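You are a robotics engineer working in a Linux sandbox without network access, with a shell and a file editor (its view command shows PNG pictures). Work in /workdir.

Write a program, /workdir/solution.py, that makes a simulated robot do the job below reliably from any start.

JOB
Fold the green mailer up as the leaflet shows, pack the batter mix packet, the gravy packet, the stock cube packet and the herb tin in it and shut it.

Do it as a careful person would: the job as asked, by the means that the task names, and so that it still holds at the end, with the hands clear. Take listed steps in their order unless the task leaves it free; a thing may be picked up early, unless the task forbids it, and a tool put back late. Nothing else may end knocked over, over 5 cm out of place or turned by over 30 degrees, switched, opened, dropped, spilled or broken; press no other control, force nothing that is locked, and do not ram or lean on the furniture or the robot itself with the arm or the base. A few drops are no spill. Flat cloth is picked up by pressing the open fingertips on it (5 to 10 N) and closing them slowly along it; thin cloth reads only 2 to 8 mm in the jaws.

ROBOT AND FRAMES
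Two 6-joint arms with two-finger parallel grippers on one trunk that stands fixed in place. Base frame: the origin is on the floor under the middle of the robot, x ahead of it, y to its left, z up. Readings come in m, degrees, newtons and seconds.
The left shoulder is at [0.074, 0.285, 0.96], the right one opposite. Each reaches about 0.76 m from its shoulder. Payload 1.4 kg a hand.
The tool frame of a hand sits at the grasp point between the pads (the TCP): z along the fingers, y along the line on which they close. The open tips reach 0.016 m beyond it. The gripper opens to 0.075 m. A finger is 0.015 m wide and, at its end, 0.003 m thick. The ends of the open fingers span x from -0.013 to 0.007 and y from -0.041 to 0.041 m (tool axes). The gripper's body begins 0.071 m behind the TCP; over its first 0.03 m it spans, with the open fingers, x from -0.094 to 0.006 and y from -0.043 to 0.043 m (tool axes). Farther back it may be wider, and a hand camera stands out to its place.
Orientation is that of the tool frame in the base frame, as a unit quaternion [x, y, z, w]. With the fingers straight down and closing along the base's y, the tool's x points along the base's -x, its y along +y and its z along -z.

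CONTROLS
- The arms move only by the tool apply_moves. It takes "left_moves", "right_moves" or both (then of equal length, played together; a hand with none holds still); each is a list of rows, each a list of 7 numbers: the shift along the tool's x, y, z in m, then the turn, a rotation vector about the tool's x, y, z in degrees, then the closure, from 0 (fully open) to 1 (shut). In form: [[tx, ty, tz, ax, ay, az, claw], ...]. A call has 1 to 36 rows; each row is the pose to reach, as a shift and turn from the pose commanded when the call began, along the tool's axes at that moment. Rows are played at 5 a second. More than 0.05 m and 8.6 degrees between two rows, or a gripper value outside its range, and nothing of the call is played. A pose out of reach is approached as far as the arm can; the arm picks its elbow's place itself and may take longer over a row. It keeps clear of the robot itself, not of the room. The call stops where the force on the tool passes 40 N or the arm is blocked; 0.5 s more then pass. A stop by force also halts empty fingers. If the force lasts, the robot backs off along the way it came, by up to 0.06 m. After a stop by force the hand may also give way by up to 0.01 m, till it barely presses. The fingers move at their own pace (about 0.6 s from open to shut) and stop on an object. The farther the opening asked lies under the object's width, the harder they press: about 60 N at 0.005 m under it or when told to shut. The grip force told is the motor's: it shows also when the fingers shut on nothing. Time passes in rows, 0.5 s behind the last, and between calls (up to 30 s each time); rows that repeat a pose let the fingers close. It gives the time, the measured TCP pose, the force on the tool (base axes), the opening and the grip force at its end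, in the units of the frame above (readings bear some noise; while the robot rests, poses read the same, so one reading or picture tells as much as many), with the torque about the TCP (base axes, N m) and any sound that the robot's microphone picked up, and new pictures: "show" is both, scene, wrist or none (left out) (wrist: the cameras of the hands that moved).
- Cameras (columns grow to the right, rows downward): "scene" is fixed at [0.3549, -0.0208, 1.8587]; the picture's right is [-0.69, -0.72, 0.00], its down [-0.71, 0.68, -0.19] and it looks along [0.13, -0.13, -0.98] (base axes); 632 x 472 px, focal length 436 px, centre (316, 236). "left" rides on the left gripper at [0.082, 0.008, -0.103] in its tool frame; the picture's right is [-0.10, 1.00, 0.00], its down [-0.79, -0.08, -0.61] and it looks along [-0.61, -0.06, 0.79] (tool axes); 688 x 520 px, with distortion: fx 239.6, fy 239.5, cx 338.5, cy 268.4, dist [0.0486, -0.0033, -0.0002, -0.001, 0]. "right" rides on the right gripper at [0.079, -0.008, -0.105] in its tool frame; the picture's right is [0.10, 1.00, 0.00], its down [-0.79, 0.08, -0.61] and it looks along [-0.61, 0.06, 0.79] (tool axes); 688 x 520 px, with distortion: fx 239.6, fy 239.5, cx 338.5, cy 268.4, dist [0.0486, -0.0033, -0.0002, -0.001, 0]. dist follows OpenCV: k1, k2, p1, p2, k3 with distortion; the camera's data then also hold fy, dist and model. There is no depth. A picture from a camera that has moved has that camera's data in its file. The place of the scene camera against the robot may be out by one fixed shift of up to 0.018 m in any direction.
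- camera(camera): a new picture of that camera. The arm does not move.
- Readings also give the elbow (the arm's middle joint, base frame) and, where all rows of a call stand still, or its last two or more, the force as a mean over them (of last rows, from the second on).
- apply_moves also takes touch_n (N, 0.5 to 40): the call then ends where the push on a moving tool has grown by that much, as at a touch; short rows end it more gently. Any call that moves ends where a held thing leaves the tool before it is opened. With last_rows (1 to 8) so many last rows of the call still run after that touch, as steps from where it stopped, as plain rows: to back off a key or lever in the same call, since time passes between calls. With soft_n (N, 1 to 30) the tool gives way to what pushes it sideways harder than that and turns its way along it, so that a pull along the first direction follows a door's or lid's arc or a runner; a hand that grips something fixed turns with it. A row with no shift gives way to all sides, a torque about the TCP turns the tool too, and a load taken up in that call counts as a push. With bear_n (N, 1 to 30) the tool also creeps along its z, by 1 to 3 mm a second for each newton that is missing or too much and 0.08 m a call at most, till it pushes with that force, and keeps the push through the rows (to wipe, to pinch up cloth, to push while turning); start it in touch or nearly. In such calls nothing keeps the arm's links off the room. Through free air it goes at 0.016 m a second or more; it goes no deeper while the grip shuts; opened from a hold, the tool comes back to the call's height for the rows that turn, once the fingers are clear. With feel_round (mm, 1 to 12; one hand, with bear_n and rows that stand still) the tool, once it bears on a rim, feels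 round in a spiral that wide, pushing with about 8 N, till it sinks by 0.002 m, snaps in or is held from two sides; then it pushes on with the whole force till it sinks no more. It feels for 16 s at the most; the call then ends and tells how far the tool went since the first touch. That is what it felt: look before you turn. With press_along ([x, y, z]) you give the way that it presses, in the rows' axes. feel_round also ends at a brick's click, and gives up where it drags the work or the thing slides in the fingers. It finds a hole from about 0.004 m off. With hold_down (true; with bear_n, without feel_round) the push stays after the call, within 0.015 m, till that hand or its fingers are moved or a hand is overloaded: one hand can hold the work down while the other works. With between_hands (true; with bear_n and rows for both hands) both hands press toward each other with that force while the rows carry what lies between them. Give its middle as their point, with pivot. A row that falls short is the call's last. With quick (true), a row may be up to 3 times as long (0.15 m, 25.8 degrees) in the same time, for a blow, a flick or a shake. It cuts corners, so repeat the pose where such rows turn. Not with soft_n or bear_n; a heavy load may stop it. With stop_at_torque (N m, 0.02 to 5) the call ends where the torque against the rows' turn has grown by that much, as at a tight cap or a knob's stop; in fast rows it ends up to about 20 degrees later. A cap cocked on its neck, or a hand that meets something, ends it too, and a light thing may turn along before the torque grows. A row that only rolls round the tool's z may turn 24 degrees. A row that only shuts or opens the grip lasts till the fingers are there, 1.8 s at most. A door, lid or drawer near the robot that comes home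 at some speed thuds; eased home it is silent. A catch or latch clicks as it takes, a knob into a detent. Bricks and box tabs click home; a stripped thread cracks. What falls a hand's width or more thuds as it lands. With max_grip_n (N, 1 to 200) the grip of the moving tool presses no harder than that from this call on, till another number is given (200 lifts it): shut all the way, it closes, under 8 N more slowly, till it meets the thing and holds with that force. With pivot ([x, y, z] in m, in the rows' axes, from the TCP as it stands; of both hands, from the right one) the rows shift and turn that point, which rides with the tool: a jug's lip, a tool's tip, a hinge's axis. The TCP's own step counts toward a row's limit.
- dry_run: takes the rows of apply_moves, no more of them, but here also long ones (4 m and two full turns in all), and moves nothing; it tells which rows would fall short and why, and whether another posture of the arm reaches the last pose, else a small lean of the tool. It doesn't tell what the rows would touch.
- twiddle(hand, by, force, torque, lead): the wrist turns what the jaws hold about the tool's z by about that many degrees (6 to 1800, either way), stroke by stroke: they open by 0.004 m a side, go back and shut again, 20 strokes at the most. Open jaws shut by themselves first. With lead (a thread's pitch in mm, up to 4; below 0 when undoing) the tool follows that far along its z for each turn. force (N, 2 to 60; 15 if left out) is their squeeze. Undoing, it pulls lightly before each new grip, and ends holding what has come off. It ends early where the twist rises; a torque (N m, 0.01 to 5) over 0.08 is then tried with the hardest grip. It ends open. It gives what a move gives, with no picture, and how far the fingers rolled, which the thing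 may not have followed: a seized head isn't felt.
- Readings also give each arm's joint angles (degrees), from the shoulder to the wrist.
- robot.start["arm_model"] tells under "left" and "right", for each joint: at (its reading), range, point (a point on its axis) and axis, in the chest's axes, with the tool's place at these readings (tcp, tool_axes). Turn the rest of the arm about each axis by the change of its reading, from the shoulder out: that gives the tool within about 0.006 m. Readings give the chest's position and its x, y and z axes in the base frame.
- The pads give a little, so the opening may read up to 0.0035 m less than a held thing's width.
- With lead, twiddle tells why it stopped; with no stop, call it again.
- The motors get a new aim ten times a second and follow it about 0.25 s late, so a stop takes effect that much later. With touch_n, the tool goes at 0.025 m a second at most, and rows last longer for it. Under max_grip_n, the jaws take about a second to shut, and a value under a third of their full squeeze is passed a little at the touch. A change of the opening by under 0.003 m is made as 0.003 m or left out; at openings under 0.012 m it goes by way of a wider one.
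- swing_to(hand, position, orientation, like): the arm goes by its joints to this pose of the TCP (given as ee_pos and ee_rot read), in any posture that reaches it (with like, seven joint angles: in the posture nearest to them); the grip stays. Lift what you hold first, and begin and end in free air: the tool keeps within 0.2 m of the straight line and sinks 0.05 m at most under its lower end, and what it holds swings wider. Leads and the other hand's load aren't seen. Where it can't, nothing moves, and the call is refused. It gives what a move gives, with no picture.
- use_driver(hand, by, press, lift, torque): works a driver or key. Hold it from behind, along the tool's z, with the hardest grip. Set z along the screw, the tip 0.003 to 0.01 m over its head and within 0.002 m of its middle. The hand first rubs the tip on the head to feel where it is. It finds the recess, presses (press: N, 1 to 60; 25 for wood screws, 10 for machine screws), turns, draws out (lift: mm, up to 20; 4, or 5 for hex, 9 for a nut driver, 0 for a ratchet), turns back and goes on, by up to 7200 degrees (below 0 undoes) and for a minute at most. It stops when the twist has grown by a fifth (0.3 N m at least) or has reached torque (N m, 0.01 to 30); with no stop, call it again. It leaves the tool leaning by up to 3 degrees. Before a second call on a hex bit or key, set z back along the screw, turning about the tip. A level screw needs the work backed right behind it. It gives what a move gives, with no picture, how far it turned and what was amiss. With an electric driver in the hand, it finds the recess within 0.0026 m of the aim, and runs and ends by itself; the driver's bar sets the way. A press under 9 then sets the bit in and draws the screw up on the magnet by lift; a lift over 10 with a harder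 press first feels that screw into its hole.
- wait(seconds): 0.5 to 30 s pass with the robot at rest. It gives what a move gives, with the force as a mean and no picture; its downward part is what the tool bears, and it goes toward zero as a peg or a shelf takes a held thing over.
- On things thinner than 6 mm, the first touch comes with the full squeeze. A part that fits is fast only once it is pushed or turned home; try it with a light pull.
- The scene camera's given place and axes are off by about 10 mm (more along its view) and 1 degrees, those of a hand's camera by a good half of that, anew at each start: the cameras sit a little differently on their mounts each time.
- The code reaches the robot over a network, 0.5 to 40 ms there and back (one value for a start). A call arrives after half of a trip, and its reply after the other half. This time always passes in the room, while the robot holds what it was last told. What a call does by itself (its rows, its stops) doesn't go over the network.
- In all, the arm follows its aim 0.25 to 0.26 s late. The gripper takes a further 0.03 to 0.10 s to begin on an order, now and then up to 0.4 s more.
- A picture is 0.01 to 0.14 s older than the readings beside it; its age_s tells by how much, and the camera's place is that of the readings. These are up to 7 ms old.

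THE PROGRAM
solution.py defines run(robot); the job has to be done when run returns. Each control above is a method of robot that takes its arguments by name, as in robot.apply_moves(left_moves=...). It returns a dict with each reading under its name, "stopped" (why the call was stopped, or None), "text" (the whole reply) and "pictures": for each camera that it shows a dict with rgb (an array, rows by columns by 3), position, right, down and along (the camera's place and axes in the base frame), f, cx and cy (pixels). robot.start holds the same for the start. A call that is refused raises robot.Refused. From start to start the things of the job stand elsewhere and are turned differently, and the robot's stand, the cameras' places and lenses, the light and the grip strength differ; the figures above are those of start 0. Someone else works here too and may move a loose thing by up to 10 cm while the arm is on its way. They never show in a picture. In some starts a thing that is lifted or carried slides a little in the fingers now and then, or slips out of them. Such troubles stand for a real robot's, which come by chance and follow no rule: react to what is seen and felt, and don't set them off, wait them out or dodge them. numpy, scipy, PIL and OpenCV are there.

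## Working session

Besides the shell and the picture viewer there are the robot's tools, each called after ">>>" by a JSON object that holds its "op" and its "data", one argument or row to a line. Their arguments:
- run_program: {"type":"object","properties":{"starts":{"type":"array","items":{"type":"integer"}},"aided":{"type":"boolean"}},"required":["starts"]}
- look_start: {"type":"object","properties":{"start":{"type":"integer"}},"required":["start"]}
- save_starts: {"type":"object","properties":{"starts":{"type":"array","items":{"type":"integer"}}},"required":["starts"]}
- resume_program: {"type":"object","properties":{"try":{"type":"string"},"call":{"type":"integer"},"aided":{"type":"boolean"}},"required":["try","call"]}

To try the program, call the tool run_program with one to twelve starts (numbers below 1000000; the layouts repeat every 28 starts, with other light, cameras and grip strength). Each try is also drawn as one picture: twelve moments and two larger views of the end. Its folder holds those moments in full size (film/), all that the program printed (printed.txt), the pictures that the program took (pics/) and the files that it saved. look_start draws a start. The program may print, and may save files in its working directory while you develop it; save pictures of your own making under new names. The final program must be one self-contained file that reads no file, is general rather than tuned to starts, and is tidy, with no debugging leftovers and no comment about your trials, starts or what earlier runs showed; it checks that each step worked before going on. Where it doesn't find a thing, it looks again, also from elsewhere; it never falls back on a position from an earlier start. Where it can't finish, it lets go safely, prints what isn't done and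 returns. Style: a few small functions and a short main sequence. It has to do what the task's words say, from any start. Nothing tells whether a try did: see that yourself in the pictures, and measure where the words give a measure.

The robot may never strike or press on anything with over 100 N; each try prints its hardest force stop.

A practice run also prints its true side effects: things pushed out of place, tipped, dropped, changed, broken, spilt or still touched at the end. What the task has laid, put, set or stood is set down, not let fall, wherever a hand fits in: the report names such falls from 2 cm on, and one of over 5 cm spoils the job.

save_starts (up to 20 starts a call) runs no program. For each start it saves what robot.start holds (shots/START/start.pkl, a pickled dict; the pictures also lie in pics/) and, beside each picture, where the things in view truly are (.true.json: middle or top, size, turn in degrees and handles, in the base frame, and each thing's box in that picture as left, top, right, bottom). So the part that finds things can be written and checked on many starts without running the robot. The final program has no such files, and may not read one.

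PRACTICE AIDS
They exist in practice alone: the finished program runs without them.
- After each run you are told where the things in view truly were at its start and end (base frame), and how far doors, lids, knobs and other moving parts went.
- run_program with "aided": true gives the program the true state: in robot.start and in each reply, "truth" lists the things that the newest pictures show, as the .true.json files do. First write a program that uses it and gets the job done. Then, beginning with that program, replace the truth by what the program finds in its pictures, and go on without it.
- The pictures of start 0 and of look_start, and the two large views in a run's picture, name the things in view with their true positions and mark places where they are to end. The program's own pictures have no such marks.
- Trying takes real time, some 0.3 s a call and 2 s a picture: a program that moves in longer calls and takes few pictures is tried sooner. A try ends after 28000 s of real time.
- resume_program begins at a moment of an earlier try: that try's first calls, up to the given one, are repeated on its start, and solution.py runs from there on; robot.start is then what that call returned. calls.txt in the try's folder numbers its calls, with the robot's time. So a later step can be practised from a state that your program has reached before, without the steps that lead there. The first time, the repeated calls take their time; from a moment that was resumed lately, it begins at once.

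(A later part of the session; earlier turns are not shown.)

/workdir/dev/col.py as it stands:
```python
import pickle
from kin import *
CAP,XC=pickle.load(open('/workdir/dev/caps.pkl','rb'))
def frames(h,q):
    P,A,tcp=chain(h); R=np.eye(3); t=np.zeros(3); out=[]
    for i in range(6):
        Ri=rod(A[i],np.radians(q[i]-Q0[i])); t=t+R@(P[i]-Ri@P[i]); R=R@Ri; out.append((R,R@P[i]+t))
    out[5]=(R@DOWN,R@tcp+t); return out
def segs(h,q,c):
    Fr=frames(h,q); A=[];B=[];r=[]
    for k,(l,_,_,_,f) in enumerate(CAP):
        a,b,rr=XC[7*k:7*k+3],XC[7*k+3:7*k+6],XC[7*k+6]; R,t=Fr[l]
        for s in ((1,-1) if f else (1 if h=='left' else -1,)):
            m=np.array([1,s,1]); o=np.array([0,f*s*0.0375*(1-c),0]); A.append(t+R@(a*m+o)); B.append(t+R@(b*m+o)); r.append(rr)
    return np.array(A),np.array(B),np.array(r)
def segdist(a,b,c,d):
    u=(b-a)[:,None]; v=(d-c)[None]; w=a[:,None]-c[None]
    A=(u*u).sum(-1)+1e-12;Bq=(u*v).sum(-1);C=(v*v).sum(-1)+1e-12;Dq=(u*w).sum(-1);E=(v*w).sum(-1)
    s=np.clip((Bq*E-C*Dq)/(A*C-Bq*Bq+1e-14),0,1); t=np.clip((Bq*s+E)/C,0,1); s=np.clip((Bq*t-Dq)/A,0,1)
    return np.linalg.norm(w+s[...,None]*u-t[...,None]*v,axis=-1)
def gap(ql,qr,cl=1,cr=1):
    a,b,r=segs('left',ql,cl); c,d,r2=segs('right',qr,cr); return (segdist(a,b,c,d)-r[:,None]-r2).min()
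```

```bash
cd /workdir; cat dev/lib.py
```

```text
import numpy as np, pickle, os
from PIL import Image
from kin import *
from col import gap
SHORT={'front wall':'F','back wall':'B','lid':'Lid','tuck flap':'Tuck','left lid wing':'LW','right lid wing':'RW',
 'left front ear':'LFe','right front ear':'RFe','left back ear':'LBe','right back ear':'RBe','left outer wall':'LO','right outer wall':'RO',
 'left wall top':'LT','right wall top':'RT','left inner wall':'LI','right inner wall':'RI'}
LOG=open('log.txt','a')
def log(*a): print(*a,file=LOG,flush=True)
class Bot:
    def __init__(s,robot,state=None):
        s.robot=robot; s.r=robot.start; s.n=0
        s.cmd={h:s.pose(h) for h in('left','right')}
        s.claw={h:1-min(1,s.r[h+'_finger_gap']/0.075) for h in('left','right')}
        s.truth={}; s.upd(robot.start)
        if state: s.cmd,s.claw=pickle.load(open(state,'rb'))
    def upd(s,r):
        if 'clock' in r: s.r=r
        s.now={t['name'].replace('green mailer ',''):t for t in r.get('truth',[])}
        s.truth.update(s.now)
    def resync(s):
        for h in s.cmd: s.cmd[h]=s.pose(h)
    def count(s):
        s.n+=1; os.makedirs('st',exist_ok=True); pickle.dump((s.cmd,s.claw),open(f'st/{s.n}.pkl','wb'))
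    def pose(s,h): return np.array(s.r[h+'_ee_pos']),Rot.from_quat(s.r[h+'_ee_rot']).as_matrix()
    def angles(s): return ' '.join(f"{v}={s.now[k]['now']:g}" for k,v in SHORT.items() if k in s.now and abs(s.now[k]['now'])>0.15)
    def frame(s):
        m=s.truth['green mailer']; return np.array([m['centre'][0],m['centre'][1],0.74]),rz(m['yaw'])
    def report(s,tag,hands):
        o,M=s.frame() if 'green mailer' in s.truth else (np.zeros(3),np.eye(3))
        t=f"#{s.n} {tag} t={s.r['clock']:.0f}"
        for h in hands:
            p,R=s.pose(h); e=M.T@(p-s.cmd[h][0])*1000
            t+=f" | {h[0]} m{np.round(M.T@(p-o)*1000).astype(int).tolist()} e{np.round(e).astype(int).tolist()} F{np.round(M.T@s.r[h+'_contact_force']).astype(int).tolist()} g{s.r[h+'_finger_gap']*1000:.0f}"
        m=s.truth.get('green mailer')
        if m: t+=f" | M{m['centre']} {m['yaw']:.0f} {m['tilt']}"
        log(t,'|',s.angles(),('STOP '+str(s.r['stopped'])) if s.r['stopped'] else '',[f'{k}:{v}' for k,v in s.r.items() if 'sound' in k or 'heard' in k] or '')
    def fill(s,paths):
        out={h:[] for h in paths}; cur={h:s.cmd[h] for h in paths}
        for rows in zip(*paths.values()):
            d={h:Rot.from_matrix(cur[h][1].T@r[1]).as_rotvec(degrees=True) for h,r in zip(paths,rows)}
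            n=int(1+max(max(np.linalg.norm(r[0]-cur[h][0])/.045,np.linalg.norm(d[h])/8) for h,r in zip(paths,rows)))
            for h,r in zip(paths,rows):
                out[h]+=[(cur[h][0]+k/n*(r[0]-cur[h][0]),cur[h][1]@rv(d[h]*k/n),r[2]) for k in range(1,n+1)]; cur[h]=r[:2]
        return out
    def play(s,paths,tag='',**kw):
        "paths: hand -> list of (p,R,claw), all equally long"
        paths=s.fill(paths); n=len(next(iter(paths.values()))); show=kw.pop('show',None)
        for a in range(0,n,36):
            args={}
            for h,P in paths.items():
                p0,R0=s.cmd[h]
                args[h+'_moves']=[[*map(float,R0.T@(p-p0)),*map(float,Rot.from_matrix(R0.T@R).as_rotvec(degrees=True)),float(c)] for p,R,c in P[a:a+36]]
            if show and a+36>=n: args['show']=show
            r=s.robot.apply_moves(**args,**kw); s.upd(r)
            for h,P in paths.items():
                p,R,c=P[a:a+36][-1]; s.cmd[h]=(p,R); s.claw[h]=c
            short=[f'{k[:5]}: {v}' for k,v in r.items() if 'out of reach' in k]
            if short: log('   SHORT!',short)
            if r['stopped'] or short: s.resync()
            g=gap(q6(r,'left'),q6(r,'right'),s.claw['left'],s.claw['right'])
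            if g<0.012: log('   GAP!',round(g*1000))
            s.count(); s.report(tag,paths)
            if r['stopped']: break
        return r
    def go(s,tag='',step=0.03,turn=7,hold=0,left=None,right=None,**kw):
        "left/right: list of waypoints (p,R,claw), None keeps; lists equally long"
        W={h:w if isinstance(w,list) else [w] for h,w in(('left',left),('right',right)) if w is not None}
        cur={h:(*s.cmd[h],s.claw[h]) for h in W}; paths={h:[] for h in W}
        for i in range(max(len(w) for w in W.values())):
            tg={h:tuple(c if v is None else v for v,c in zip(w[min(i,len(w)-1)],cur[h])) for h,w in W.items()}
            d={h:Rot.from_matrix(cur[h][1].T@tg[h][1]).as_rotvec(degrees=True) for h in W}
            n=int(np.ceil(max([1]+[max(np.linalg.norm(np.array(tg[h][0])-cur[h][0])/step,np.linalg.norm(d[h])/turn) for h in W])-1e-6))
            for h in W:
                for k in range(1,n+1):
                    f=k/n; paths[h].append((cur[h][0]+f*(np.array(tg[h][0])-cur[h][0]),cur[h][1]@rv(f*d[h]),cur[h][2]+f*(tg[h][2]-cur[h][2])))
                cur[h]=paths[h][-1]
        for h in W: paths[h]+=[paths[h][-1]]*hold
        return s.play(paths,tag,**kw)
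    def swing(s,h,p,R,tag='swing',**kw):
        r=s.robot.swing_to(hand=h,position=list(map(float,p)),orientation=list(map(float,Rot.from_matrix(R).as_quat())),**kw); s.upd(r)
        s.cmd[h]=(np.array(p,float),R); s.count(); s.report(tag,[h]); return r
    def wait(s,t,tag='wait'):
        r=s.robot.wait(seconds=t); s.upd(r); s.count(); s.report(tag,['left','right']); return r
    def pic(s,c,name=None):
        r=s.robot.camera(camera=c); s.upd(r); s.count(); p=r['pictures'][c]
        log(f'#{s.n} pic {c} {name or ""} |',s.angles())
        if name: pickle.dump((p,s.r,s.now),open(name+'.pkl','wb')); Image.fromarray(p['rgb']).save(name+'.png')
        return p
def toolR(M,roll,az,tilt):
    "roll: heading of the hypotenuse side (deg, mailer frame, 90=+Y); lean: tip points toward az by tilt"
    return M@rv(np.cross([0,0,-1],[np.cos(np.radians(az)),np.sin(np.radians(az)),0])*tilt)@rz(roll)@DOWN
def tip(P,R,y=0): return P-R@np.array([-0.003,y,0.016])
def clear(h,q):
    p,R,ps,ax=fk(h,q,True)
    S=[(ps[3],.045),(ps[4],.04),(ps[5],.04),(p+R@[-.044,0,-.12],.04),(p+R@[-.08,.03,-.085],.02),(p+R@[-.08,-.03,-.085],.02),(p+R@[-.01,.03,-.085],.02),(p+R@[-.01,-.03,-.085],.02),(p+R@[.088,0,-.11],.032)]
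    return min(np.linalg.norm(np.maximum(0,np.maximum(np.array([-.07,-.43,.84])-c,c-np.array([.17,.43,.89]))))-r for c,r in S)
def fric(h,q): return np.array([.35,.5+.09*abs(grav(h,q)[1]),.6,.7,.65,.6])
CAL21={'left':(np.array([0.72,-5.33,3.98,-4.49,0.81,-0.48]),np.array([0,.25,.05,.07,.94,.24])),
       'right':(np.array([-0.48,2.11,-2.56,2.8,0.49,-1.44]),np.array([0,-.04,.02,.66,-.18,.02]))}
TIP=np.array([-0.003,0,0.016])
def lean(roll,az=0,tilt=0): return toolR(np.eye(3),roll,az,tilt)
class Bot2(Bot):
    "works in the mailer frame, in mm, with the fingertip's true place"
    def __init__(s,robot,state=None,cal=CAL21):
        Bot.__init__(s,robot); s.cal=cal; s.o,s.M=s.frame()
        s.q={h:q6(s.r,h) for h in cal}; s.dir={h:np.zeros(6) for h in cal}; s.aim={h:s.tipm(h) for h in cal}; s.ff=1
        if state:
            s.cmd,s.claw,s.q,s.dir,s.aim,s.o,s.M=pickle.load(open(state,'rb')); s.n=int(os.path.basename(state)[:-4])
    def count(s):
        s.n+=1; os.makedirs('st',exist_ok=True); pickle.dump((s.cmd,s.claw,s.q,s.dir,s.aim,s.o,s.M),open(f'st/{s.n}.pkl','wb'))
        pickle.dump({k:v for k,v in s.r.items() if k!='pictures'},open(f'st/r{s.n}.pkl','wb'))
    def resync(s):
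        for h in s.cmd: s.cmd[h]=s.pose(h); s.q[h]=q6(s.r,h); s.dir[h]=np.zeros(6); s.aim[h]=s.tipm(h)
    def dq(s,h,q): return s.cal[h][0]+s.cal[h][1]*grav(h,q)
    def tipm(s,h):
        q=ik(h,*s.pose(h),q6(s.r,h))[0]; p,R=fk(h,q+s.dq(h,q)); return s.M.T@(p+R@TIP-s.o)*1000,s.M.T@R
    def solve(s,h,P,R,q):
        R=s.M@R; qt,e=ik(h,s.o+s.M@np.array(P)/1000-R@TIP,R,None if q is None else q+s.dq(h,q))
        q=qt-s.cal[h][0]; q=qt-s.dq(h,q)
        if e>1e-3 or np.any(q<LO+1) or np.any(q>HI-1): log('   IK!',h,np.round(P),round(e,4),q.round())
        c=clear(h,qt)
        if c<0.01: log('   PLATFORM!',h,np.round(P),round(c,3))
        return q
    def report(s,tag,hands):
        t=f"#{s.n} {tag}"
        for h in hands:
            P,R=s.tipm(h); e=P-s.aim[h][0]; er=Rot.from_matrix(R@s.aim[h][1].T).as_rotvec(degrees=True)
            f=lambda v:' '.join(str(int(round(x))) for x in v)
            t+=f" | {h[0]}({f(P)}) e({f(e)}) r({f(er)}) F({f(s.M.T@s.r[h+'_contact_force'])}) g{s.r[h+'_finger_gap']*1000:.0f}"
        m=s.now.get('green mailer')
        if m:
            d=s.M.T@(np.array(m['centre'])-s.o)*1000; y=m['yaw']-np.degrees(np.arctan2(s.M[1,0],s.M[0,0]))
            t+=f" | M({d[0]:.0f} {d[1]:.0f} {d[2]:.0f} y{y:.0f} t{m['tilt']})"
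        log(t,s.angles(),('STOP '+str(s.r['stopped'])) if s.r['stopped'] else '',[f'{k}:{v}' for k,v in s.r.items() if 'sound' in k or 'heard' in k] or '')
    def mv(s,tag='',step=25,turn=5,hold=1,left=None,right=None,**kw):
        W={h:w if isinstance(w,list) else [w] for h,w in(('left',left),('right',right)) if w is not None}
        cur={h:(*s.aim[h],s.claw[h]) for h in W}; paths={h:[] for h in W}
        for i in range(max(len(w) for w in W.values())):
            tg={h:tuple(c if v is None else v for v,c in zip(w[min(i,len(w)-1)],cur[h])) for h,w in W.items()}
            d={h:Rot.from_matrix(cur[h][1].T@tg[h][1]).as_rotvec(degrees=True) for h in W}
            n=int(np.ceil(max([1]+[max(np.linalg.norm(np.array(tg[h][0])-cur[h][0])/step,np.linalg.norm(d[h])/turn) for h in W])-1e-6))
            for h in W:
                for k in range(1,n+1):
                    f=k/n; paths[h].append((cur[h][0]+f*(np.array(tg[h][0])-cur[h][0]),cur[h][1]@rv(f*d[h]),cur[h][2]+f*(tg[h][2]-cur[h][2])))
                cur[h]=paths[h][-1]
        rows={}
        for h in W:
            rows[h]=[]
            for P,R,c in paths[h]+[paths[h][-1]]*hold:
                q=s.solve(h,P,R,s.q[h]); s.dir[h]=np.clip(s.dir[h]+np.clip((q-s.q[h])/0.3,-1,1),-1,1); s.q[h]=q
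                g=np.abs(grav(h,q)); fr=fric(h,q)
                rows[h].append((*fk(h,np.clip(q+s.ff*fr*s.dir[h],LO,HI)),c))
            s.aim[h]=cur[h][:2]
        return s.play(rows,tag,**kw)
    def settle(s,*hands,n=3,tol=1.0):
        for it in range(n):
            rows={}
            for h in hands:
                if np.linalg.norm(s.tipm(h)[0]-s.aim[h][0])<tol: continue
                q=ik(h,*s.pose(h),q6(s.r,h))[0]; qc=ik(h,*s.cmd[h],q)[0]; e=s.q[h]-q; fr=fric(h,q)
                new=np.where(np.sign(e)*(qc-q)>0.6*fr,qc+e,s.q[h]+0.9*fr*np.sign(e)); new=np.where(abs(e)<0.12,qc,new)
                s.dir[h]=np.where(abs(e)<0.12,s.dir[h],np.sign(e)); rows[h]=[(*fk(h,new),s.claw[h])]
            if not rows: break
            s.play(rows,'settle')
    def force(s,h): return s.M.T@np.array(s.r.get(h+'_mean force',s.r[h+'_contact_force']))
    def land(s,h,f=3,dz=1.5,zmin=-25):
        while s.force(h)[2]<f and s.aim[h][0][2]>zmin:
            s.mv('land',hold=2,**{h:(s.aim[h][0]-[0,0,dz],None,None)})
    def jump(s,h,P,R,tag='jump'):
        q=s.solve(h,P,R,None); s.q[h]=q; s.dir[h]=np.zeros(6); s.aim[h]=(np.array(P,float),R)
        return s.swing(h,*fk(h,q),tag,like=list(map(float,np.insert(q,2,0))))
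def cosd(a): return np.cos(np.radians(a))
def sind(a): return np.sin(np.radians(a))
KP=np.array([80,80,80,10,10,10.])
class Bot3(Bot2):
    "adds a working point on the tool (pt) and a force fed forward there (F), both per hand"
    def __init__(s,robot,state=None,cal=CAL21):
        s.pt={h:TIP.copy() for h in cal}; s.F={h:np.zeros(3) for h in cal}; s.I={h:np.zeros(6) for h in cal}; s.quiet=False
        Bot2.__init__(s,robot,None,cal)
        if state:
            s.__dict__.update(pickle.load(open(state,'rb')))
    def count(s):
        s.n+=1; os.makedirs('st',exist_ok=True)
        pickle.dump({k:getattr(s,k) for k in 'cmd claw q dir aim o M n pt F I'.split()},open(f'st/{s.n}.pkl','wb'))
        pickle.dump({k:v for k,v in s.r.items() if k!='pictures'},open(f'st/r{s.n}.pkl','wb'))
    def resync(s):
        Bot2.resync(s)
        for h in s.F: s.F[h]=np.zeros(3); s.I[h]=np.zeros(6)
    def use(s,h,y=0,x=-3,z=16):
        new=np.array([x,y,z])/1000; P,R=s.aim[h]; s.aim[h]=(P+R@(new-s.pt[h])*1000,R); s.pt[h]=new
    def tipm(s,h):
        q=ik(h,*s.pose(h),q6(s.r,h))[0]; p,R=fk(h,q+s.dq(h,q)); return s.M.T@(p+R@s.pt[h]-s.o)*1000,s.M.T@R
    def solve(s,h,P,R,q):
        R=s.M@R; qt,e=ik(h,s.o+s.M@np.array(P)/1000-R@s.pt[h],R,None if q is None else q+s.dq(h,q))
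        q=qt-s.cal[h][0]; q=qt-s.dq(h,q)
        if e>1e-3 or np.any(q<LO+1) or np.any(q>HI-1): log('   IK!',h,np.round(P),round(e,4),q.round())
        c=clear(h,qt)
        if c<0.01: log('   PLATFORM!',h,np.round(P),round(c,3))
        return q
    def dforce(s,h,q,F):
        p,R,ps,ax=fk(h,q,True); return np.degrees(np.cross(ax,p+R@s.pt[h]-ps)@(s.M@F)/KP)
    def mv(s,tag='',step=25,turn=5,hold=1,left=None,right=None,fstep=1.5,track=0,gain=.7,cap=4,keep=False,verbose=False,**kw):
        "waypoints (P,R,claw[,F])"
        W={h:w if isinstance(w,list) else [w] for h,w in(('left',left),('right',right)) if w is not None}
        cur={h:(*s.aim[h],s.claw[h],s.F[h]) for h in W}; paths={h:[] for h in W}
        for i in range(max(len(w) for w in W.values())):
            tg={h:tuple(c if v is None else np.array(v,float) for v,c in zip((*w[min(i,len(w)-1)],None),cur[h])) for h,w in W.items()}
            d={h:Rot.from_matrix(cur[h][1].T@tg[h][1]).as_rotvec(degrees=True) for h in W}
            n=int(np.ceil(max([1]+[max(np.linalg.norm(tg[h][0]-cur[h][0])/step,np.linalg.norm(d[h])/turn,np.linalg.norm(tg[h][3]-cur[h][3])/fstep) for h in W])-1e-6))
            for h in W:
                c,t=cur[h],tg[h]
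                for k in range(1,n+1):
                    f=k/n; paths[h].append((c[0]+f*(t[0]-c[0]),c[1]@rv(f*d[h]),c[2]+f*(t[2]-c[2]),c[3]+f*(t[3]-c[3])))
                cur[h]=paths[h][-1]
        for h in W: paths[h]+=[paths[h][-1]]*hold
        n=len(paths[h]); chunk=track or n
        for a in range(0,n,chunk):
            rows={}
            for h in W:
                rows[h]=[]
                if not track and not keep: s.I[h]=np.zeros(6)
                for P,R,c,F in paths[h][a:a+chunk]:
                    q=s.solve(h,P,R,s.q[h]); s.dir[h]=np.clip(s.dir[h]+np.clip((q-s.q[h])/0.3,-1,1),-1,1); s.q[h]=q
                    qc=np.clip(q+s.ff*fric(h,q)*s.dir[h]+s.dforce(h,q,F)+s.I[h],LO,HI)
                    if clear(h,qc)<0.005: log('   PLATFORM cmd!',h,np.round(P))
                    rows[h].append((*fk(h,qc),c))
                s.aim[h]=(P,R); s.F[h]=F
            s.quiet=a+chunk<n and not verbose
            r=s.play(rows,tag,**kw); s.quiet=False
            if r['stopped']: break
            if track:
                for h in W:
                    q=ik(h,*s.pose(h),q6(s.r,h))[0]; p,R,ps,ax=fk(h,q,True)
                    lim=np.degrees(cap*np.linalg.norm(np.cross(ax,p+R@s.pt[h]-ps),axis=1)/KP)+.7
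                    s.I[h]=np.clip(s.I[h]+gain*(s.q[h]-q),-lim,lim)
        return r
    def report(s,tag,hands):
        if s.quiet and not s.r['stopped']: return
        t=f"#{s.n} {tag}"
        for h in hands:
            P,R=s.tipm(h); e=P-s.aim[h][0]; er=Rot.from_matrix(R@s.aim[h][1].T).as_rotvec(degrees=True)
            f=lambda v:' '.join(str(int(round(x))) for x in v)
            t+=f" | {h[0]}({P[0]:.0f} {P[1]:.1f} {P[2]:.1f}) e({f(e)}) r({f(er)}) F({f(s.M.T@s.r[h+'_contact_force'])}) g{s.r[h+'_finger_gap']*1000:.0f}"
        m=s.now.get('green mailer')
        if m:
            d=s.M.T@(np.array(m['centre'])-s.o)*1000; y=m['yaw']-np.degrees(np.arctan2(s.M[1,0],s.M[0,0]))
            t+=f" | M({d[0]:.0f} {d[1]:.0f} {d[2]:.0f} y{y:.0f} t{m['tilt']})"
        log(t,s.angles(),('STOP '+str(s.r['stopped'])) if s.r['stopped'] else '',[l for l in s.r.get('text','').split('\n') if 'click' in l or 'thud' in l or 'sound' in l or 'heard' in l] or '')
    def both(s,name=None):
        r=s.play({h:[(*s.cmd[h],s.claw[h])] for h in s.cmd},'both',show='both')
        if name:
            for c,p in r.get('pictures',{}).items(): pickle.dump((p,{k:v for k,v in s.r.items() if k!='pictures'},s.now),open(f'{name}_{c}.pkl','wb')); Image.fromarray(p['rgb']).save(f'{name}_{c}.png')
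```

```bash
cd /workdir; cat dev/ops.py
```

```text
from lib import *
def hd(a): return np.array([cosd(a),sind(a),0])
class Pinch:
    def __init__(p,b,h,A,d,roll,xl=0):
        p.b,p.h,p.d=b,h,d; p.s=1 if abs((roll+90-d+180)%360-180)<1 else -1
        p.ax=np.cross(hd(d),[0,0,1]); p.R0=rv(hd(d)*xl)@lean(roll); p.A=np.array([*A,2.0])
    def R(p,a): return rv(p.ax*a)@p.R0
    def mv(p,tag,*w,**k): return p.b.mv(tag,**{p.h:w if len(w)>1 else w[0]},**k)
    def gap(p): return p.b.r[p.h+'_finger_gap']*1000
    def start(p,N=14,grip=8):
        b,h,A=p.b,p.h,p.A; b.use(h,-p.s*37.5)
        if np.linalg.norm(b.aim[h][0][:2]-A[:2])>30 or Rot.from_matrix(b.aim[h][1].T@p.R0).magnitude()>0.9: b.jump(h,A+[0,0,90],p.R(-3))
        p.mv('over',A+[0,0,22],p.R(-3),0); p.mv('low',A+[0,0,10],None,None,step=6); b.settle(h,n=2)
        p.mv('down',A+[0,0,1],None,None,step=3)
        b.use(h,-p.s*20); p.mv('press',None,None,None,(0,0,-N),fstep=3)
        p.N,p.grip=N,grip
    def close(p):
        b,h=p.b,p.h
        b.play({h:[(*b.cmd[h],1)]*6},'close',max_grip_n=p.grip); p.anchor()
        p.mv('lat',None,None,None,-hd(p.d)*p.grip*.35-[0,0,p.N],hold=0)
    def squeeze(p):
        b,h=p.b,p.h; W=[]
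        for g in np.linspace(65,5,13):
            W.append((p.A+hd(p.d)*g/2+[0,0,1],p.R(0),1-(g-5)/75))
        b.use(h,0); p.mv('squeeze',W,max_grip_n=p.grip,hold=3)
    def anchor(p):
        b,h=p.b,p.h; b.pt[h]=np.array([-3,-p.s*p.gap()/2,16])/1000; b.aim[h]=(p.A,b.aim[h][1])
    def turn(p,a): p.mv(f'rot{a}',None,p.R(a),1,turn=3)
    def leave(p,a=0):
        b,h=p.b,p.h; b.play({h:[(*b.cmd[h],0)]*3},'open')
        p.mv('unload',None,None,None,(0,0,0),fstep=5,hold=0)
        p.mv('up',b.aim[h][0]+[0,0,30]+hd(p.d)*10,p.R(a*.6),None,hold=0); p.mv('up',b.aim[h][0]+[0,0,50],p.R(0),None)

def pinch(b,h,A,d,roll,rot,N=14,grip=8,xl=0):
    p=Pinch(b,h,A,d,roll,xl); p.start(N,grip); p.close()
    for a in (rot/2,rot): p.turn(a)
    p.leave(rot); b.o=b.frame()[0]
def reframe(b,o=None,yaw=None):
    o0,M0=b.o,b.M
    b.o=b.frame()[0] if o is None else np.array([*o,.74]); b.M=b.frame()[1] if yaw is None else rz(yaw)
    for h,(P,R) in b.aim.items(): b.aim[h]=(b.M.T@(o0+M0@P/1000-b.o)*1000,b.M.T@M0@R); b.F[h]=b.M.T@M0@b.F[h]
def goto(b,h,P,R,claw=None,tag='goto'):
    if np.linalg.norm(b.aim[h][0]-P)>150 or Rot.from_matrix(b.aim[h][1].T@R).magnitude()>0.9: b.jump(h,P,R)
    b.mv(tag,**{h:(P,R,claw)},hold=1 if claw in(None,b.claw[h]) else 3)
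def hold(b,h,P,R,N=16):
    b.use(h,0); P=np.array([*P,3.]); goto(b,h,P+[0,0,100],R,1)
    b.mv('over',**{h:(P+[0,0,12],None,None)}); b.mv('hold',step=4,fstep=4,**{h:[(P,None,None),(P,None,None,(0,0,-N))]})
def release(b,h,d=(0,0,90)):
    b.mv('release',fstep=6,**{h:[(None,None,None,(0,0,0)),(b.aim[h][0]+[0,0,12],None,None),(b.aim[h][0]+d,None,None)]})
def guard(f):
    def run(robot):
        try: f(robot)
        except Exception as e:
            import traceback; log('EXC',repr(e),[(x.name,x.lineno) for x in traceback.extract_tb(e.__traceback__)][1:4])
    return run
def raise_wall(b,h,A,d,roll,rot,N=14,grip=8,xl=0,tries=3):
    for k in range(tries):
        p=Pinch(b,h,A,d,roll,xl); p.start(N,grip); p.close(); a=0
        while a<rot and p.gap()>22:
            a=min(rot,a+11); p.anchor(); p.turn(a)
        up=p.gap()<=22; p.leave(a); b.o=b.frame()[0]
        if up: return True
def back_wall(b,top=143):
    h='left'; R=lean(130,40,64); b.use(h,37.5*np.sign((R.T@[0,0,-1])[1]))
    goto(b,h,(-165,170,100),R,0)
    hold(b,'right',(85,-25),lean(200,178,28),N=17)
    b.mv(left=((-165,170,20),None,None)); b.mv('down',step=5,track=2,left=((-160,175,4),None,None))
    b.mv('under',step=8,track=3,left=((-108,212,4),None,None))
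    def arc(a):
        az=np.interp(a,[10,50],[40,15]); return ((-105,66.5+145*cosd(a),3+145*sind(a)),lean(90+az,az,64),None)
    b.mv('arc',step=16,track=3,left=[arc(a) for a in np.arange(6,67,6)]); b.wait(3)
    b.mv('back',step=25,left=[arc(a) for a in(50,35,20)])
    b.mv('out',left=(b.aim[h][0]+[-80,-20,0],None,1)); b.use(h,0)
    def arc(a,X=-78):
        az=np.interp(a,[20,60,120],[25,10,0]); return ((X,66.5+120*cosd(a),3+120*sind(a)),lean(90+az,az,np.interp(a,[90,150],[58,45])),1)
    b.mv('pre',left=arc(7,-175)); b.mv('in',step=18,track=3,left=arc(7))
    b.mv('arc',step=18,track=3,left=[arc(a) for a in np.arange(15,104,8)]); b.wait(3)
    b.mv('back',step=25,left=[arc(a) for a in range(95,40,-10)])
    release(b,'right',(20,0,70)); b.o=b.frame()[0]; hold(b,'right',(163,-25),lean(100,180,34),N=17)
    for a0,a1 in((52,100),(108,top-4)): b.mv(f'arc{a1}',step=18,track=3,left=[arc(a) for a in np.linspace(a0,a1,7)])
    b.wait(4); b.mv('back',step=25,left=[arc(a) for a in range(top-15,68,-10)])
    b.mv('out',left=(b.aim[h][0]+[-110,0,20],lean(115,25,50),None))
    release(b,'right'); b.o=b.frame()[0]
def front_wall(b,top=139,X=-30):
    h='left'; b.use(h,0); F0=angs(b)['F']
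    def arc(a,f=0):
        R=slerp(lean(0,50,np.interp(a,[20,50],[6,13])),lean(0,45,25),np.clip((a-55)/80,0,1)); F=f*np.array([0,sind(a),cosd(a)])
        if a<=85: return (np.array([X,-66.5-65*cosd(a),1.5+65*sind(a)])+R[:,2]*13+[0,-4,0],R,1,F)
        return ((X,-66.5-54*cosd(a-4),1.5+54*sind(a-4)),R,1,F)
    P,R,_,_=arc(F0); P=P+[0,-10,0]
    b.mv(left=(P+[-10,0,60],R,1))
    hold(b,'right',(28,30),lean(100,170,40),N=18)
    b.mv('down',left=(P,R,None))
    for a0,a1 in((F0+3,50),(58,85),(95,110),(118,top)): b.mv(f'arc{a1}',step=12,track=2,cap=5,left=[arc(a,np.interp(a,[F0,F0+8,100,140],[0,3,3,5])) for a in np.linspace(a0,a1,4)])
    b.wait(4); b.mv('back',step=15,fstep=3,left=[arc(a) for a in(120,100,85,70)]+[(arc(70)[0]+np.array([0,-5,50]),None,None)])
    release(b,'right',(30,-20,110)); b.o=b.frame()[0]
from boxm import place
def slerp(Ra,Rb,f): return Ra@rv(f*Rot.from_matrix(Ra.T@Rb).as_rotvec(degrees=True))
def onp(n,x,y,off,ang):
    R,t=place(ang)[n]; return R@np.array([x,y,off])+t
def angs(b): return {**getattr(b,'A0',{}),**{v:b.truth[k]['now'] for k,v in SHORT.items() if k in b.truth},**eval('dict(%s)'%os.environ.get('ANG',''))}
def base_hold(b,h,N=11):
    hold(b,h,*{'left':((-60,-8),lean(170,12,25)),'right':((70,0),lean(160,160,25))}[h],N)
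def ear(b,n,E1=142,rho=24,e=44):
    s=-1 if n[0]=='L' else 1; y=-1 if n[1]=='F' else 1; h='left' if s<0 else 'right'; A=angs(b); W=[]
    o0,o1={'LBe':((110,15,38),(160,90,40)),'RBe':((90,180,42),(45,120,38)),'LFe':((170,0,10),(170,0,10)),'RFe':((180,180,30),(180,180,30))}[n]
    for E in np.linspace(-30,E1,13):
        W.append((onp(n,s*(105+e),y*(66.5+rho),-5,{**A,n:E}),slerp(lean(*o0),lean(*o1),max(0,E)/E1),1))
    b.use(h,0); P,R,_=W[0]; goto(b,h,P-R[:,2]*80+[0,0,20],R,1)
    b.mv('pre',step=20,**{h:[(P-R[:,2]*60,None,None),W[0]]})
    b.mv('ear90',step=14,turn=8,track=3,hold=0,**{h:W[1:10]}); b.mv('ear',step=14,turn=8,track=2,**{h:W[10:]}); b.wait(4)
    b.mv('back',step=20,turn=8,hold=0,**{h:W[-2:6:-1]+[(W[7][0]-W[7][1][:,2]*50+[0,0,25],None,None)]})
def roll_path(s,phi0,Y=-14,l=46):
    "(tip of the inner finger, R, gap)"
    n='RL'[s<0]; out=[]
    def pt(th,phi,al,g,off=-2): out.append((onp(n+'I',s*(180+l),Y,off,{n+'O':th,n+'T':max(0,phi-phi0)*90/(180-phi0),n+'I':phi-max(0,phi-phi0)*90/(180-phi0)}),rx(8)@lean(90,90+90*s,al),g))
    for th in np.arange(0,91,10): pt(th,phi0+th/90*max(15,60-phi0),np.interp(th+phi0,[22,110],[45,22]),np.interp(th,[30,90],[0,55]))
    p1=phi0+max(15,60-phi0)
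    for phi in np.linspace(p1,180,10)[1:]: pt(90,phi,np.interp(phi,[100,175],[22,0]),np.interp(phi,[90,110,135,160,180],[66,62,48,31,16]))
    return [(P-s*g/2*R[:,1],R,1-g/75) for P,R,g in out]
def side_wall(b,s):
    h='left' if s<0 else 'right'; n='RL'[s<0]; W=roll_path(s,angs(b)[n+'I']); P,R,_=W[0]; b.use(h,0)
    P0=np.array([P[0]+s*30,P[1],max(8,P[2]-12)]); goto(b,h,P0+[0,0,100],R,1)
    b.mv('pre',**{h:(P0+[0,0,12],None,None)}); b.mv('low',step=6,track=2,**{h:[(P0,None,None),(P0-[s*25,0,0],None,None)]},max_grip_n=15)
    for a,c in((1,4),(4,7),(7,10),(10,13),(13,15),(15,17),(17,19)): b.mv(f'roll{c}',step=12,turn=8,track=2,hold=0,**{h:W[a:c]})
    b.play({h:[(*b.cmd[h],1)]*6},'squeeze',max_grip_n=25)
def grip_front(b,h,F=84,N=6,X=60,tilt=25):
    s=-1 if h=='left' else 1; A=angs(b); b.use(h,0)
    def pose(F): return onp('F',s*X,-66.5-40,0,{'F':F}),rx(90-F)@lean(90+90*s,90+90*s,tilt)
    P,R=pose(A['F']); goto(b,h,P+[0,0,90],R,.5); b.mv('down',step=15,track=3,**{h:(P,R,None)})
    b.play({h:[(*b.cmd[h],1)]*6},'close',max_grip_n=50)
    b.mv('set',fstep=3,**{h:(*pose(F),None,(0,0,-N))})
def let_go(b,h,up=90):
    b.mv('unload',fstep=6,hold=0,**{h:(None,None,None,(0,0,0))}); b.play({h:[(*b.cmd[h],.6)]*3},'open')
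    b.mv('up',**{h:(b.aim[h][0]+[0,0,up],None,None)})
def carry(b,h,o,yaw=-90):
    P,R=b.aim[h]; F=b.F[h].copy(); reframe(b,o,yaw)
    b.mv('carry',step=12,turn=3,track=2,fstep=4,**{h:[(None,None,None,(0,0,-1)),(P,R,None,(0,0,-1)),(P,R,None,F)]})
def back_ear(b,s):
    h='left' if s<0 else 'right'; b.use(h,0)
    pts=[(185,135,70),(146,122,24),(148,88,24),(135,52,33),(103,30,38),(78,42,34),(67,56,30)]
    os_=[(120,30,46),(110,15,42),(110,12,42)]+[(120,35,36),(145,70,38),(160,90,40),(160,90,40)] if s<0 else [(90,180,42)]*3+[(75,150,32),(55,120,36),(45,110,38),(45,110,38)]
    W=[(np.array([s*p[0],p[1],p[2]],float),lean(*o),1) for p,o in zip(pts,os_)]
    goto(b,h,W[0][0]+[s*25,-20,30],W[0][1],1); b.mv('pre',step=20,hold=0,**{h:W[:2]})
    b.mv('ear90',step=14,turn=8,track=3,hold=0,**{h:W[2:5]}); b.mv('ear',step=12,turn=8,track=2,**{h:W[5:]}); b.wait(4)
    b.mv('back',step=20,turn=8,hold=0,**{h:[W[5],(W[4][0]+[s*15,0,5],W[4][1],1),(W[4][0]+[s*25,-35,70],None,1)]})
def hold_back(b,B=87,N=7):
    h='left'; A=angs(b); b.use(h,0)
    def pose(B): return onp('LBe',-105-42,66.5+27,0,{'B':B,'LBe':A['LBe']}),rx(B-87)@lean(90,90,38)
    P,R=pose(A['B']); R=lean(90,90,38); goto(b,h,P-R[:,2]*50+[0,0,30],R,.55); b.mv('down',step=15,track=3,**{h:(P,R,None)})
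    b.play({h:[(*b.cmd[h],1)]*6},'close',max_grip_n=8)
    b.mv('raise',step=5,track=2,verbose=True,**{h:[(pose(a)[0],None,None,(0,-2,-4)) for a in np.linspace(A['B'],B,3)[1:]]})
    b.mv('set',fstep=3,hold=3,max_grip_n=50,**{h:(None,None,None,(0,0,-N))})
def roll2(s,I0,Y=-10,beta=24,P=3,Q=2.5):
    n='RL'[s<0]; out=[]
    def pt(O,T,I,l,al,g,f=0):
        A={n+'O':O,n+'T':T,n+'I':I}; R,t=place(A)[n+'I']; Rt=rx(beta)@lean(90,90+90*s,al)
        out.append((R@[s*(180+l),Y,-2]+t-s*g/2*Rt[:,1],Rt,1-g/75,f*(R@[s*Q,0,P])))
    for O in np.arange(0,91,10): pt(O,O/9,I0+O/90*20,46-O/9,np.interp(O+I0,[22,110],[45,22]),np.interp(O,[30,90],[0,55]),np.interp(O,[0,90],[0,.4]))
    for T in np.arange(20,91,10): pt(90,T,I0+20,np.interp(T,[10,90],[36,54]),np.interp(T,[50,90],[22,12]),np.interp(T,[20,50,90],[60,68,56]),1)
    for I in np.linspace(I0+20,90,4)[1:]: pt(90,90,I,54,np.interp(I,[42,85],[12,0]),np.interp(I,[42,90],[56,14]),0)
    return out
def pinch2(b,h,E,d,roll,rot,N=16,grip=9,xl=0,over=5,leave=True,y=20,need=0):
    "E: point of the free edge"
    p=Pinch(b,h,np.array(E)-hd(d)[:2]*75,d,roll,xl); E=np.array([*E,0.]); u=hd(d); b.use(h,p.s*37.5); p.N,p.grip=N,grip
    if np.linalg.norm(b.aim[h][0][:2]-E[:2])>30 or Rot.from_matrix(b.aim[h][1].T@p.R0).magnitude()>0.9: b.jump(h,E+u*10+[0,0,90],p.R(-9))
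    p.mv('over',E+u*10+[0,0,18],p.R(-9),0,hold=2); p.mv('down',[(E+u*10,None,None),(None,None,None,(0,0,-3))],step=6,track=2,cap=1)
    p.mv('sweep',E-u*over,None,None,step=4,track=2,cap=2)
    p.mv('level',None,p.R(-2),None,turn=4,keep=True)
    b.use(h,-p.s*y); p.mv('press',None,None,None,(0,0,-N),fstep=4)
    p.A=E-u*(75+over)+[0,0,2]; p.close()
    if p.gap()<need: p.leave(0); b.o=b.frame()[0]; return None
    for a in np.linspace(0,rot,4)[1:].round(): p.turn(a)
    if leave: p.leave(rot); b.o=b.frame()[0]
    return p
def natural(b,h,P,roll=0,t0=0):
    p=b.o+b.M@np.array(P)/1000; d=p[:2]-[.06,.3 if h=='left' else -.3]; az=np.degrees(np.arctan2(d[1],d[0]))
    return b.M.T@lean(az+roll,az,max(t0,np.interp(np.hypot(*d),[.42,.62],[0,42])))
def slide(b,o,yaw=-90,sy=1):
    C={'left':np.array([-1,sy,0]),'right':np.array([1,-sy,0])}
    at=lambda h,e,z:C[h]*[166+e,64+e,0]+[0,0,z]
    for h in C: b.use(h,0); goto(b,h,at(h,28,100),natural(b,h,at(h,28,0)),1)
    b.mv('over',**{h:(at(h,28,15),None,None) for h in C})
    b.mv('down',step=6,track=2,cap=1,**{h:[(at(h,28,0),None,None),(None,None,None,(0,0,-2))] for h in C})
    b.mv('in',step=5,track=2,cap=2,**{h:(at(h,0,0),None,None) for h in C})
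    d=b.M.T@(np.array([*o,.74])-b.o)*1000; turn=yaw-np.degrees(np.arctan2(b.M[1,0],b.M[0,0]))
    T=lambda P,f:d*f+rz(turn*f)@P
    b.mv('slide',step=8,track=2,cap=2,**{h:[(T(at(h,0,0),f),natural(b,h,T(at(h,0,0),f)),None) for f in np.linspace(0,1,5)[1:]] for h in C})
    b.mv('out',step=8,**{h:[(T(at(h,10,2),1),None,None,(0,0,0)),(T(at(h,15,20),1),None,None)] for h in C})
    b.mv('up',**{h:(T(at(h,15,110),1),None,None) for h in C})
def back_wall2(b,top=143):
    h='left'; b.use(h,0)
    def arc(a,X=-78):
        az=np.interp(a,[20,60,120],[25,10,0]); return ((X,66.5+120*cosd(a),3+120*sind(a)),lean(90+az,az,np.interp(a,[90,150],[58,45])),1)
    P,R,_=arc(2,-185); goto(b,h,np.array(P)+[0,-20,90],R,1)
    grip_front(b,'right',X=75,tilt=30,F=angs(b)['F']); G=b.aim['right'][0].copy()
    b.mv('lift',step=12,fstep=4,right=[(None,None,None,(0,0,0)),(G+[0,0,70],None,None)]); b.both('lift')
    b.mv('pre',left=(np.array(P)+[0,-20,12],None,None)); b.mv('pre',step=6,track=2,left=(np.array(P)+[0,-20,0],None,None))
    b.mv('in',step=12,track=3,left=[arc(2,-135),arc(5,-100)])
    b.mv('lower',step=12,right=(G,None,None)); let_go(b,'right',60); b.both('low'); b.o=b.frame()[0]
    hold(b,'right',(85,-25),lean(200,178,28),N=17)
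    b.mv('arc',step=18,track=3,left=[arc(a) for a in np.arange(15,56,8)])
    b.mv('arc',step=18,track=3,left=[arc(a) for a in np.arange(63,104,8)]); b.wait(3)
    b.mv('back',step=25,left=[arc(a) for a in range(95,40,-10)])
    release(b,'right',(20,0,70)); b.o=b.frame()[0]; hold(b,'right',(163,-25),lean(100,180,34),N=17)
    for a0,a1 in((52,100),(108,top-4)): b.mv(f'arc{a1}',step=18,track=3,left=[arc(a) for a in np.linspace(a0,a1,7)])
    b.wait(4); b.mv('back',step=25,left=[arc(a) for a in range(top-15,68,-10)])
    b.mv('out',left=(b.aim[h][0]+[-110,0,20],lean(115,25,50),None))
    release(b,'right'); b.o=b.frame()[0]
def front_wall2(b,top=139,X=-30):
    h='left'; b.use(h,-37.5); F0=angs(b)['F']
    def arc(a,f=0):
        R=slerp(lean(0,45,6),lean(0,45,25),np.clip((a-45)/90,0,1)); k=np.interp(a,[15,70],[45,0]); F=f*np.array([0,sind(a+k),cosd(a+k)])
        if a<=85: return (np.array([X,-66.5-65*cosd(a),1.5+65*sind(a)])+R[:,2]*12+[0,-1,0],R,0,F)
        return ((X,-66.5-54*cosd(a-2),1.5+54*sind(a-2)),R,0,F)
    P,R,_,_=arc(F0); P=P+[0,-10,0]
    b.mv(left=(P+[-10,0,60],R,0))
    hold(b,'right',(40,30),lean(100,170,40),N=18)
    b.mv('down',step=12,track=3,left=(P,R,None)); b.mv('touch',step=5,fstep=2,left=(arc(F0)[0],None,None,(0,5,0)))
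    for a0,a1 in((F0+5,45),(55,85),(95,110),(118,top)): b.mv(f'arc{a1}',step=10,track=2,cap=5,left=[arc(a,np.interp(a,[30,60,100,140],[7,4,3,5])) for a in np.linspace(a0,a1,4)])
    b.wait(4); b.mv('back',step=15,fstep=3,left=[arc(a) for a in(120,100,85,70)]+[(arc(70)[0]+np.array([0,-5,50]),None,None)])
    release(b,'right',(30,-20,110)); b.o=b.frame()[0]
def edge_lift(b,s,holder,Y=-10,f=8,top=42):
    h='left' if s<0 else 'right'; b.use(h,0); R=lean(90,90+90*s,10); X=np.array([s,1,1]); F0=b.F[holder].copy()
    goto(b,h,X*(262,Y,90),R,1); b.mv('over',**{h:(X*(260,Y,14),None,None)})
    b.mv('down',step=5,track=2,cap=1,**{h:[(X*(260,Y,0),None,None),(None,None,None,(0,0,-2))]}); z=b.tipm(h)[0][2]
    b.mv('in',step=4,fstep=2,**{h:[(X*(246,Y,z),None,None,X*(-2,0,-2)),(None,None,None,X*(-f,0,-1.5))],holder:[(None,None,None),(None,None,None,F0+X*(f*.6,0,0))]})
    x=s*b.tipm(h)[0][0]
    for A in((3,6,10),(15,20,25),(31,37,top)):
        b.mv(f'lift{A[-1]}',step=6,hold=0,fstep=3,**{h:[(X*(x-135*(1-cosd(a)),Y,z+135*sind(a)),None,None,X*(-np.interp(a,[15,40],[f,3]),0,np.interp(a,[0,10,40],[0,2.5,1]))) for a in A],holder:[(None,None,None,F0+X*(np.interp(a,[15,40],[f,3])*.6,0,0)) for a in A]})
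    b.mv('off',step=15,fstep=5,**{h:[(b.aim[h][0]+X*(25,0,-25),None,None,(0,0,0)),(X*(262,Y,50),None,None)],holder:(None,None,None,F0)})
def roll3(s,O0,Y=-10,beta=24):
    n='RL'[s<0]; out=[]
    def pt(O,T,I,l,al,g,f=0):
        A={n+'O':O,n+'T':T,n+'I':I}; R,t=place(A)[n+'I']; Rt=rx(beta)@lean(90,90+90*s,al)
        out.append((R@[s*(180+l),Y,-2]+t-s*g/2*Rt[:,1],Rt,1-g/75,f*R[:,2],A))
    for O in np.linspace(O0,90,8): pt(O,16,10,np.interp(O,[30,70],[52,40]),np.interp(O,[30,90],[22,25]),np.interp(O,[45,90],[0,40]),np.interp(O,[O0,50],[0,2]))
    for T in np.linspace(30,100,6): pt(90,T,10,40,np.interp(T,[50,100],[24,15]),np.interp(T,[20,80],[50,66]),np.interp(T,[20,40],[5,4]))
    for I in np.linspace(25,88,5): pt(90,np.interp(I,[50,88],[100,92]),I,np.interp(I,[10,55],[40,52]),np.interp(I,[10,75],[15,0]),np.interp(I,[10,40,60,88],[66,60,44,16]),3)
    return out
def side_wall3(b,s,O0):
    h='left' if s<0 else 'right'; W=[w[:4] for w in roll3(s,O0)]; P,R=W[0][:2]; b.use(h,0)
    b.mv('under',step=6,turn=5,track=3,fstep=3,hold=0,max_grip_n=15,**{h:W[0]})
    for a,c in((0,4),(4,8),(8,10),(10,12),(12,14),(14,15),(15,16),(16,17),(17,18),(18,19)): b.mv(f'roll{c}',step=10,turn=8,track=2,hold=0,**{h:W[a:c]})
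    b.play({h:[(*b.cmd[h],1)]*8},'squeeze',max_grip_n=25)
```

>>> {"op": "resume_program", "data": {
  "try": "065_start21",
  "call": 332,
  "aided": true
}}

```text
start 21: the program ran to its end; ended at 528 s after 25 calls; force stops 0; side effects: kit box left back ear is still touched; kit box right inner is still touched; kit box left dust is still touched; picture: runs/066_start21/film.png
truly, at the start (base frame, m): green mailer middle [0.414, 0.092, 0.741], turned -101.0 degrees; batter mix packet middle [0.533, -0.244, 0.755], turned -33.0 degrees; green mailer inside top [0.418, 0.091, 0.743], turned -101.0 degrees; gravy packet middle [0.489, -0.304, 0.754], turned -38.0 degrees; stock cube packet middle [0.445, -0.363, 0.753], turned -34.0 degrees; herb tin middle [0.401, -0.423, 0.754], turned -39.0 degrees; green mailer right front ear middle [0.291, -0.021, 0.741], turned to -0.0 degrees (shut 90.0, open 0.0); green mailer front wall middle [0.317, 0.112, 0.741], turned to 0.0 degrees (shut 90.0, open 0.0); green mailer right outer wall middle [0.386, -0.046, 0.741], turned to 0.0 degrees (shut 90.0, open 0.0); green mailer right wall top middle [0.378, -0.081, 0.741], turned to 0.0 degrees (shut 90.0, open 0.0); green mailer right inner wall middle [0.371, -0.116, 0.741], turned to 0.0 degrees (shut 90.0, open 0.0); green mailer right back ear middle [0.483, -0.06, 0.741], turned to 0.0 degrees (shut 90.0, open 0.0); small steel tray middle [0.469, -0.331, 0.746], turned -36.0 degrees; green mailer left front ear middle [0.345, 0.243, 0.741], turned to -0.0 degrees (shut 90.0, open 0.0); green mailer back wall middle [0.511, 0.072, 0.741], turned to -0.0 degrees (shut 90.0, open 0.0); green mailer left outer wall middle [0.442, 0.23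, 0.741], turned to 0.0 degrees (shut 90.0, open 0.0)
truly, at the end (base frame, m): green mailer middle [0.381, 0.165, 0.741], turned -89.0 degrees; batter mix packet middle [0.533, -0.244, 0.755], turned -33.0 degrees; gravy packet middle [0.489, -0.304, 0.754], turned -38.0 degrees; stock cube packet middle [0.445, -0.363, 0.753], turned -34.0 degrees; herb tin middle [0.401, -0.423, 0.754], turned -39.0 degrees; green mailer right front ear middle [0.342, 0.059, 0.776], turned to 89.4 degrees (shut 90.0, open 0.0); green mailer left back ear middle [0.415, 0.27, 0.772], turned to 90.3 degrees (shut 90.0, open 0.0); green mailer right outer wall middle [0.383, 0.056, 0.774], turned to 88.9 degrees (shut 90.0, open 0.0); green mailer right inner wall middle [0.382, 0.072, 0.779], turned to 97.4 degrees (shut 90.0, open 0.0); green mailer left outer wall middle [0.378, 0.306, 0.742], turned to 0.4 degrees (shut 90.0, open 0.0); green mailer left front ear middle [0.338, 0.269, 0.776], turned to 89.4 degrees (shut 90.0, open 0.0); green mailer right wall top middle [0.383, 0.058, 0.808], turned to 64.7 degrees (shut 90.0, open 0.0); green mailer left wall top middle [0.377, 0.342, 0.742], turned to -0.2 degrees (shut 90.0, open 0.0); green mailer front wall middle [0.31, 0.163, 0.774], turned to 83.2 degrees (shut 90.0, open 0.0); green mailer left lid wing middle [0.435, 0.286, 0.873], turned to 18.5 degrees (shut 90.0, open 0.0); green mailer left inner wall middle [0.377, 0.377, 0.743], turned to 0.8 degrees (shut 90.0, open 0.0)
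truly, parts that move: green mailer right front ear turns from 90 (shut) to 0 (open) degrees: -0 at the start, -0.7 to 149.5 on the way, 89.4 at the end; green mailer front wall turns from 90 (shut) to 0 (open) degrees: 0 at the start, 0 to 87.8 on the way, 83.2 at the end; green mailer right outer wall turns from 90 (shut) to 0 (open) degrees: 0 at the start, 0 to 90.4 on the way, 88.9 at the end; green mailer right wall top turns from 90 (shut) to 0 (open) degrees: 0 at the start, -0.2 to 74.4 on the way, 64.7 at the end; green mailer right inner wall turns from 90 (shut) to 0 (open) degrees: 0 at the start, 0 to 111.3 on the way, 97.4 at the end; green mailer right back ear turns from 90 (shut) to 0 (open) degrees: 0 at the start, -0.9 to 152.5 on the way, 89.8 at the end; green mailer left front ear turns from 90 (shut) to 0 (open) degrees: -0 at the start, -0.7 to 155 on the way, 89.4 at the end; green mailer back wall turns from 90 (shut) to 0 (open) degrees: -0 at the start, -0 to 111.5 on the way, 90.2 at the end
```

```bash
cd /workdir; cat dev/sh2.sh; bash dev/sh2.sh 40
```

```text
R=$(ls -d /workdir/runs/* | tail -1); echo $R; grep -v ' jump \| over \| low \| settle \| unload \| lat ' $R/log.txt | sed -E 's/ [A-Za-z]+=-?[01](\.[0-9])?\b( |$)/ /g; s/ [A-Za-z]+=-?[01](\.[0-9])?\b( |$)/ /g; s/ [A-Za-z]+=-?[01](\.[0-9])?\b( |$)/ /g; s/ r\([-0-9 ]*\) F/ F/g' | cut -c1-260 | awk '/PLATFORM|SHORT/{n++; if(n>4) next} {print}' | tail -n ${1:-200}
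/workdir/runs/066_start21
#334 under | r(212 -16.0 75.3) e(15 -6 -8) F(4 0 2) g0 | M(-2 -3 2 y-2 t0) B=90.1 LW=20.8 LFe=92.1 LBe=92.8 RO=21.9 RT=17.2 RI=9.8  
#338 roll4 | r(152 -7.3 106.9) e(-6 2 3) F(2 -1 1) g11 | M(-1 -1 2 y-1 t0) LW=19.4 LFe=91 RFe=80.7 LBe=92 RO=52.7 RT=29.3 RI=9.9  
#342 roll8 | r(110 -10.4 99.7) e(2 -4 -3) F(3 -2 0) g40 | M(-2 -3 2 y-2 t0) LFe=92.4 RFe=88.9 LBe=93.1 RBe=89.4 RO=86.7 RT=24.1 RI=6.7  
#344 roll10 | r(96 -9.2 85.4) e(-1 -4 -1) F(2 -3 3) g56 | M(-3 -4 1 y-3 t0) LFe=93.1 RFe=92 LBe=93.7 RBe=90 RO=90.4 RT=43.2 RI=13  
#346 roll12 | r(94 -6.7 65.0) e(2 -1 -1) F(2 -4 5) g62 | M(-3 -4 1 y-3 t0) LFe=93.3 RFe=95 LBe=93.8 RBe=89.6 RO=89.8 RT=73.6 RI=16.4  
#348 roll14 | r(101 -4.1 42.5) e(6 2 -4) F(1 -2 5) g66 | M(-3 -4 1 y-3 t0) LFe=93.3 RFe=89.2 LBe=93.8 RBe=89.5 RO=87.8 RT=74.4 RI=59  
#349 roll15 | r(102 -2.5 39.4) e(7 5 3) F(2 -3 4) g62 | M(-3 -4 1 y-3 t0) LFe=93 RFe=89.2 LBe=93.6 RBe=89.5 RO=88.1 RT=74.3 RI=67.1  
#350 roll16 | r(106 0.8 27.2) e(7 9 1) F(3 0 3) g59 | M(-2 -3 2 y-2 t0) LW=19.5 LFe=92.4 RFe=89.3 LBe=93.1 RBe=89.5 RO=88.7 RT=73.6 RI=84  
#351 roll17 | r(113 0.5 20.8) e(12 10 3) F(6 -1 4) g50 | M(-2 -2 2 y-2 t0) LW=19 LFe=91.8 RFe=89.7 LBe=92.5 RBe=89.6 RO=89.4 RT=73.8 RI=98.4  
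#352 roll18 | r(111 5.1 21.3) e(7 15 6) F(8 0 5) g46 | M(0 2 2 y-0 t0) LW=18.6 LFe=89.8 RFe=89.7 LBe=90.8 RBe=89.6 RO=89.4 RT=73.1 RI=99.6  
#353 roll19 | r(111 4.5 20.7) e(4 14 6) F(8 0 4) g46 | M(0 2 2 y1 t0) LW=18.6 LFe=89.8 RFe=89.7 LBe=90.8 RBe=89.6 RO=89.4 RT=73.1 RI=99.6  
#354 squeeze | r(100 -21.5 9.7) e(0 0 0) F(1 -1 4) g11 | M(-1 3 1 y1 t0) LW=18.5 LFe=89.4 RFe=90.4 LBe=90.4 RBe=89.8 RO=90.2 RT=68.8 RI=110.1 STOP stopped in row 1 (right hand): the held thing left the tool; the commanded pose is now the measured one 
#355 both | l(-104 25.4 25.8) e(-1 0 0) F(-1 0 0) g2 | r(100 -21.4 9.9) e(0 0 0) F(2 0 5) g9 | M(-1 3 1 y1 t0) F=83.6 LW=18.6 LFe=89.5 RFe=90 LBe=90.5 RO=90.4 RT=68.7 RI=111.3  
#356 open | r(95 -19.2 10.7) e(-5 2 1) F(-1 0 0) g38 | M(-1 4 1 y1 t0) F=83.2 LW=18.5 LFe=89.4 RFe=89.4 LBe=90.3 RO=88.9 RT=64.8 RI=97.4  
#357 both | l(-104 25.5 25.8) e(-1 1 0) F(0 0 2) g2 | r(95 -19.2 10.7) e(-5 2 1) F(-1 0 0) g38 | M(-1 4 1 y1 t0) F=83.2 LW=18.5 LFe=89.4 RFe=89.4 LBe=90.3 RO=88.9 RT=64.7 RI=97.4  
```

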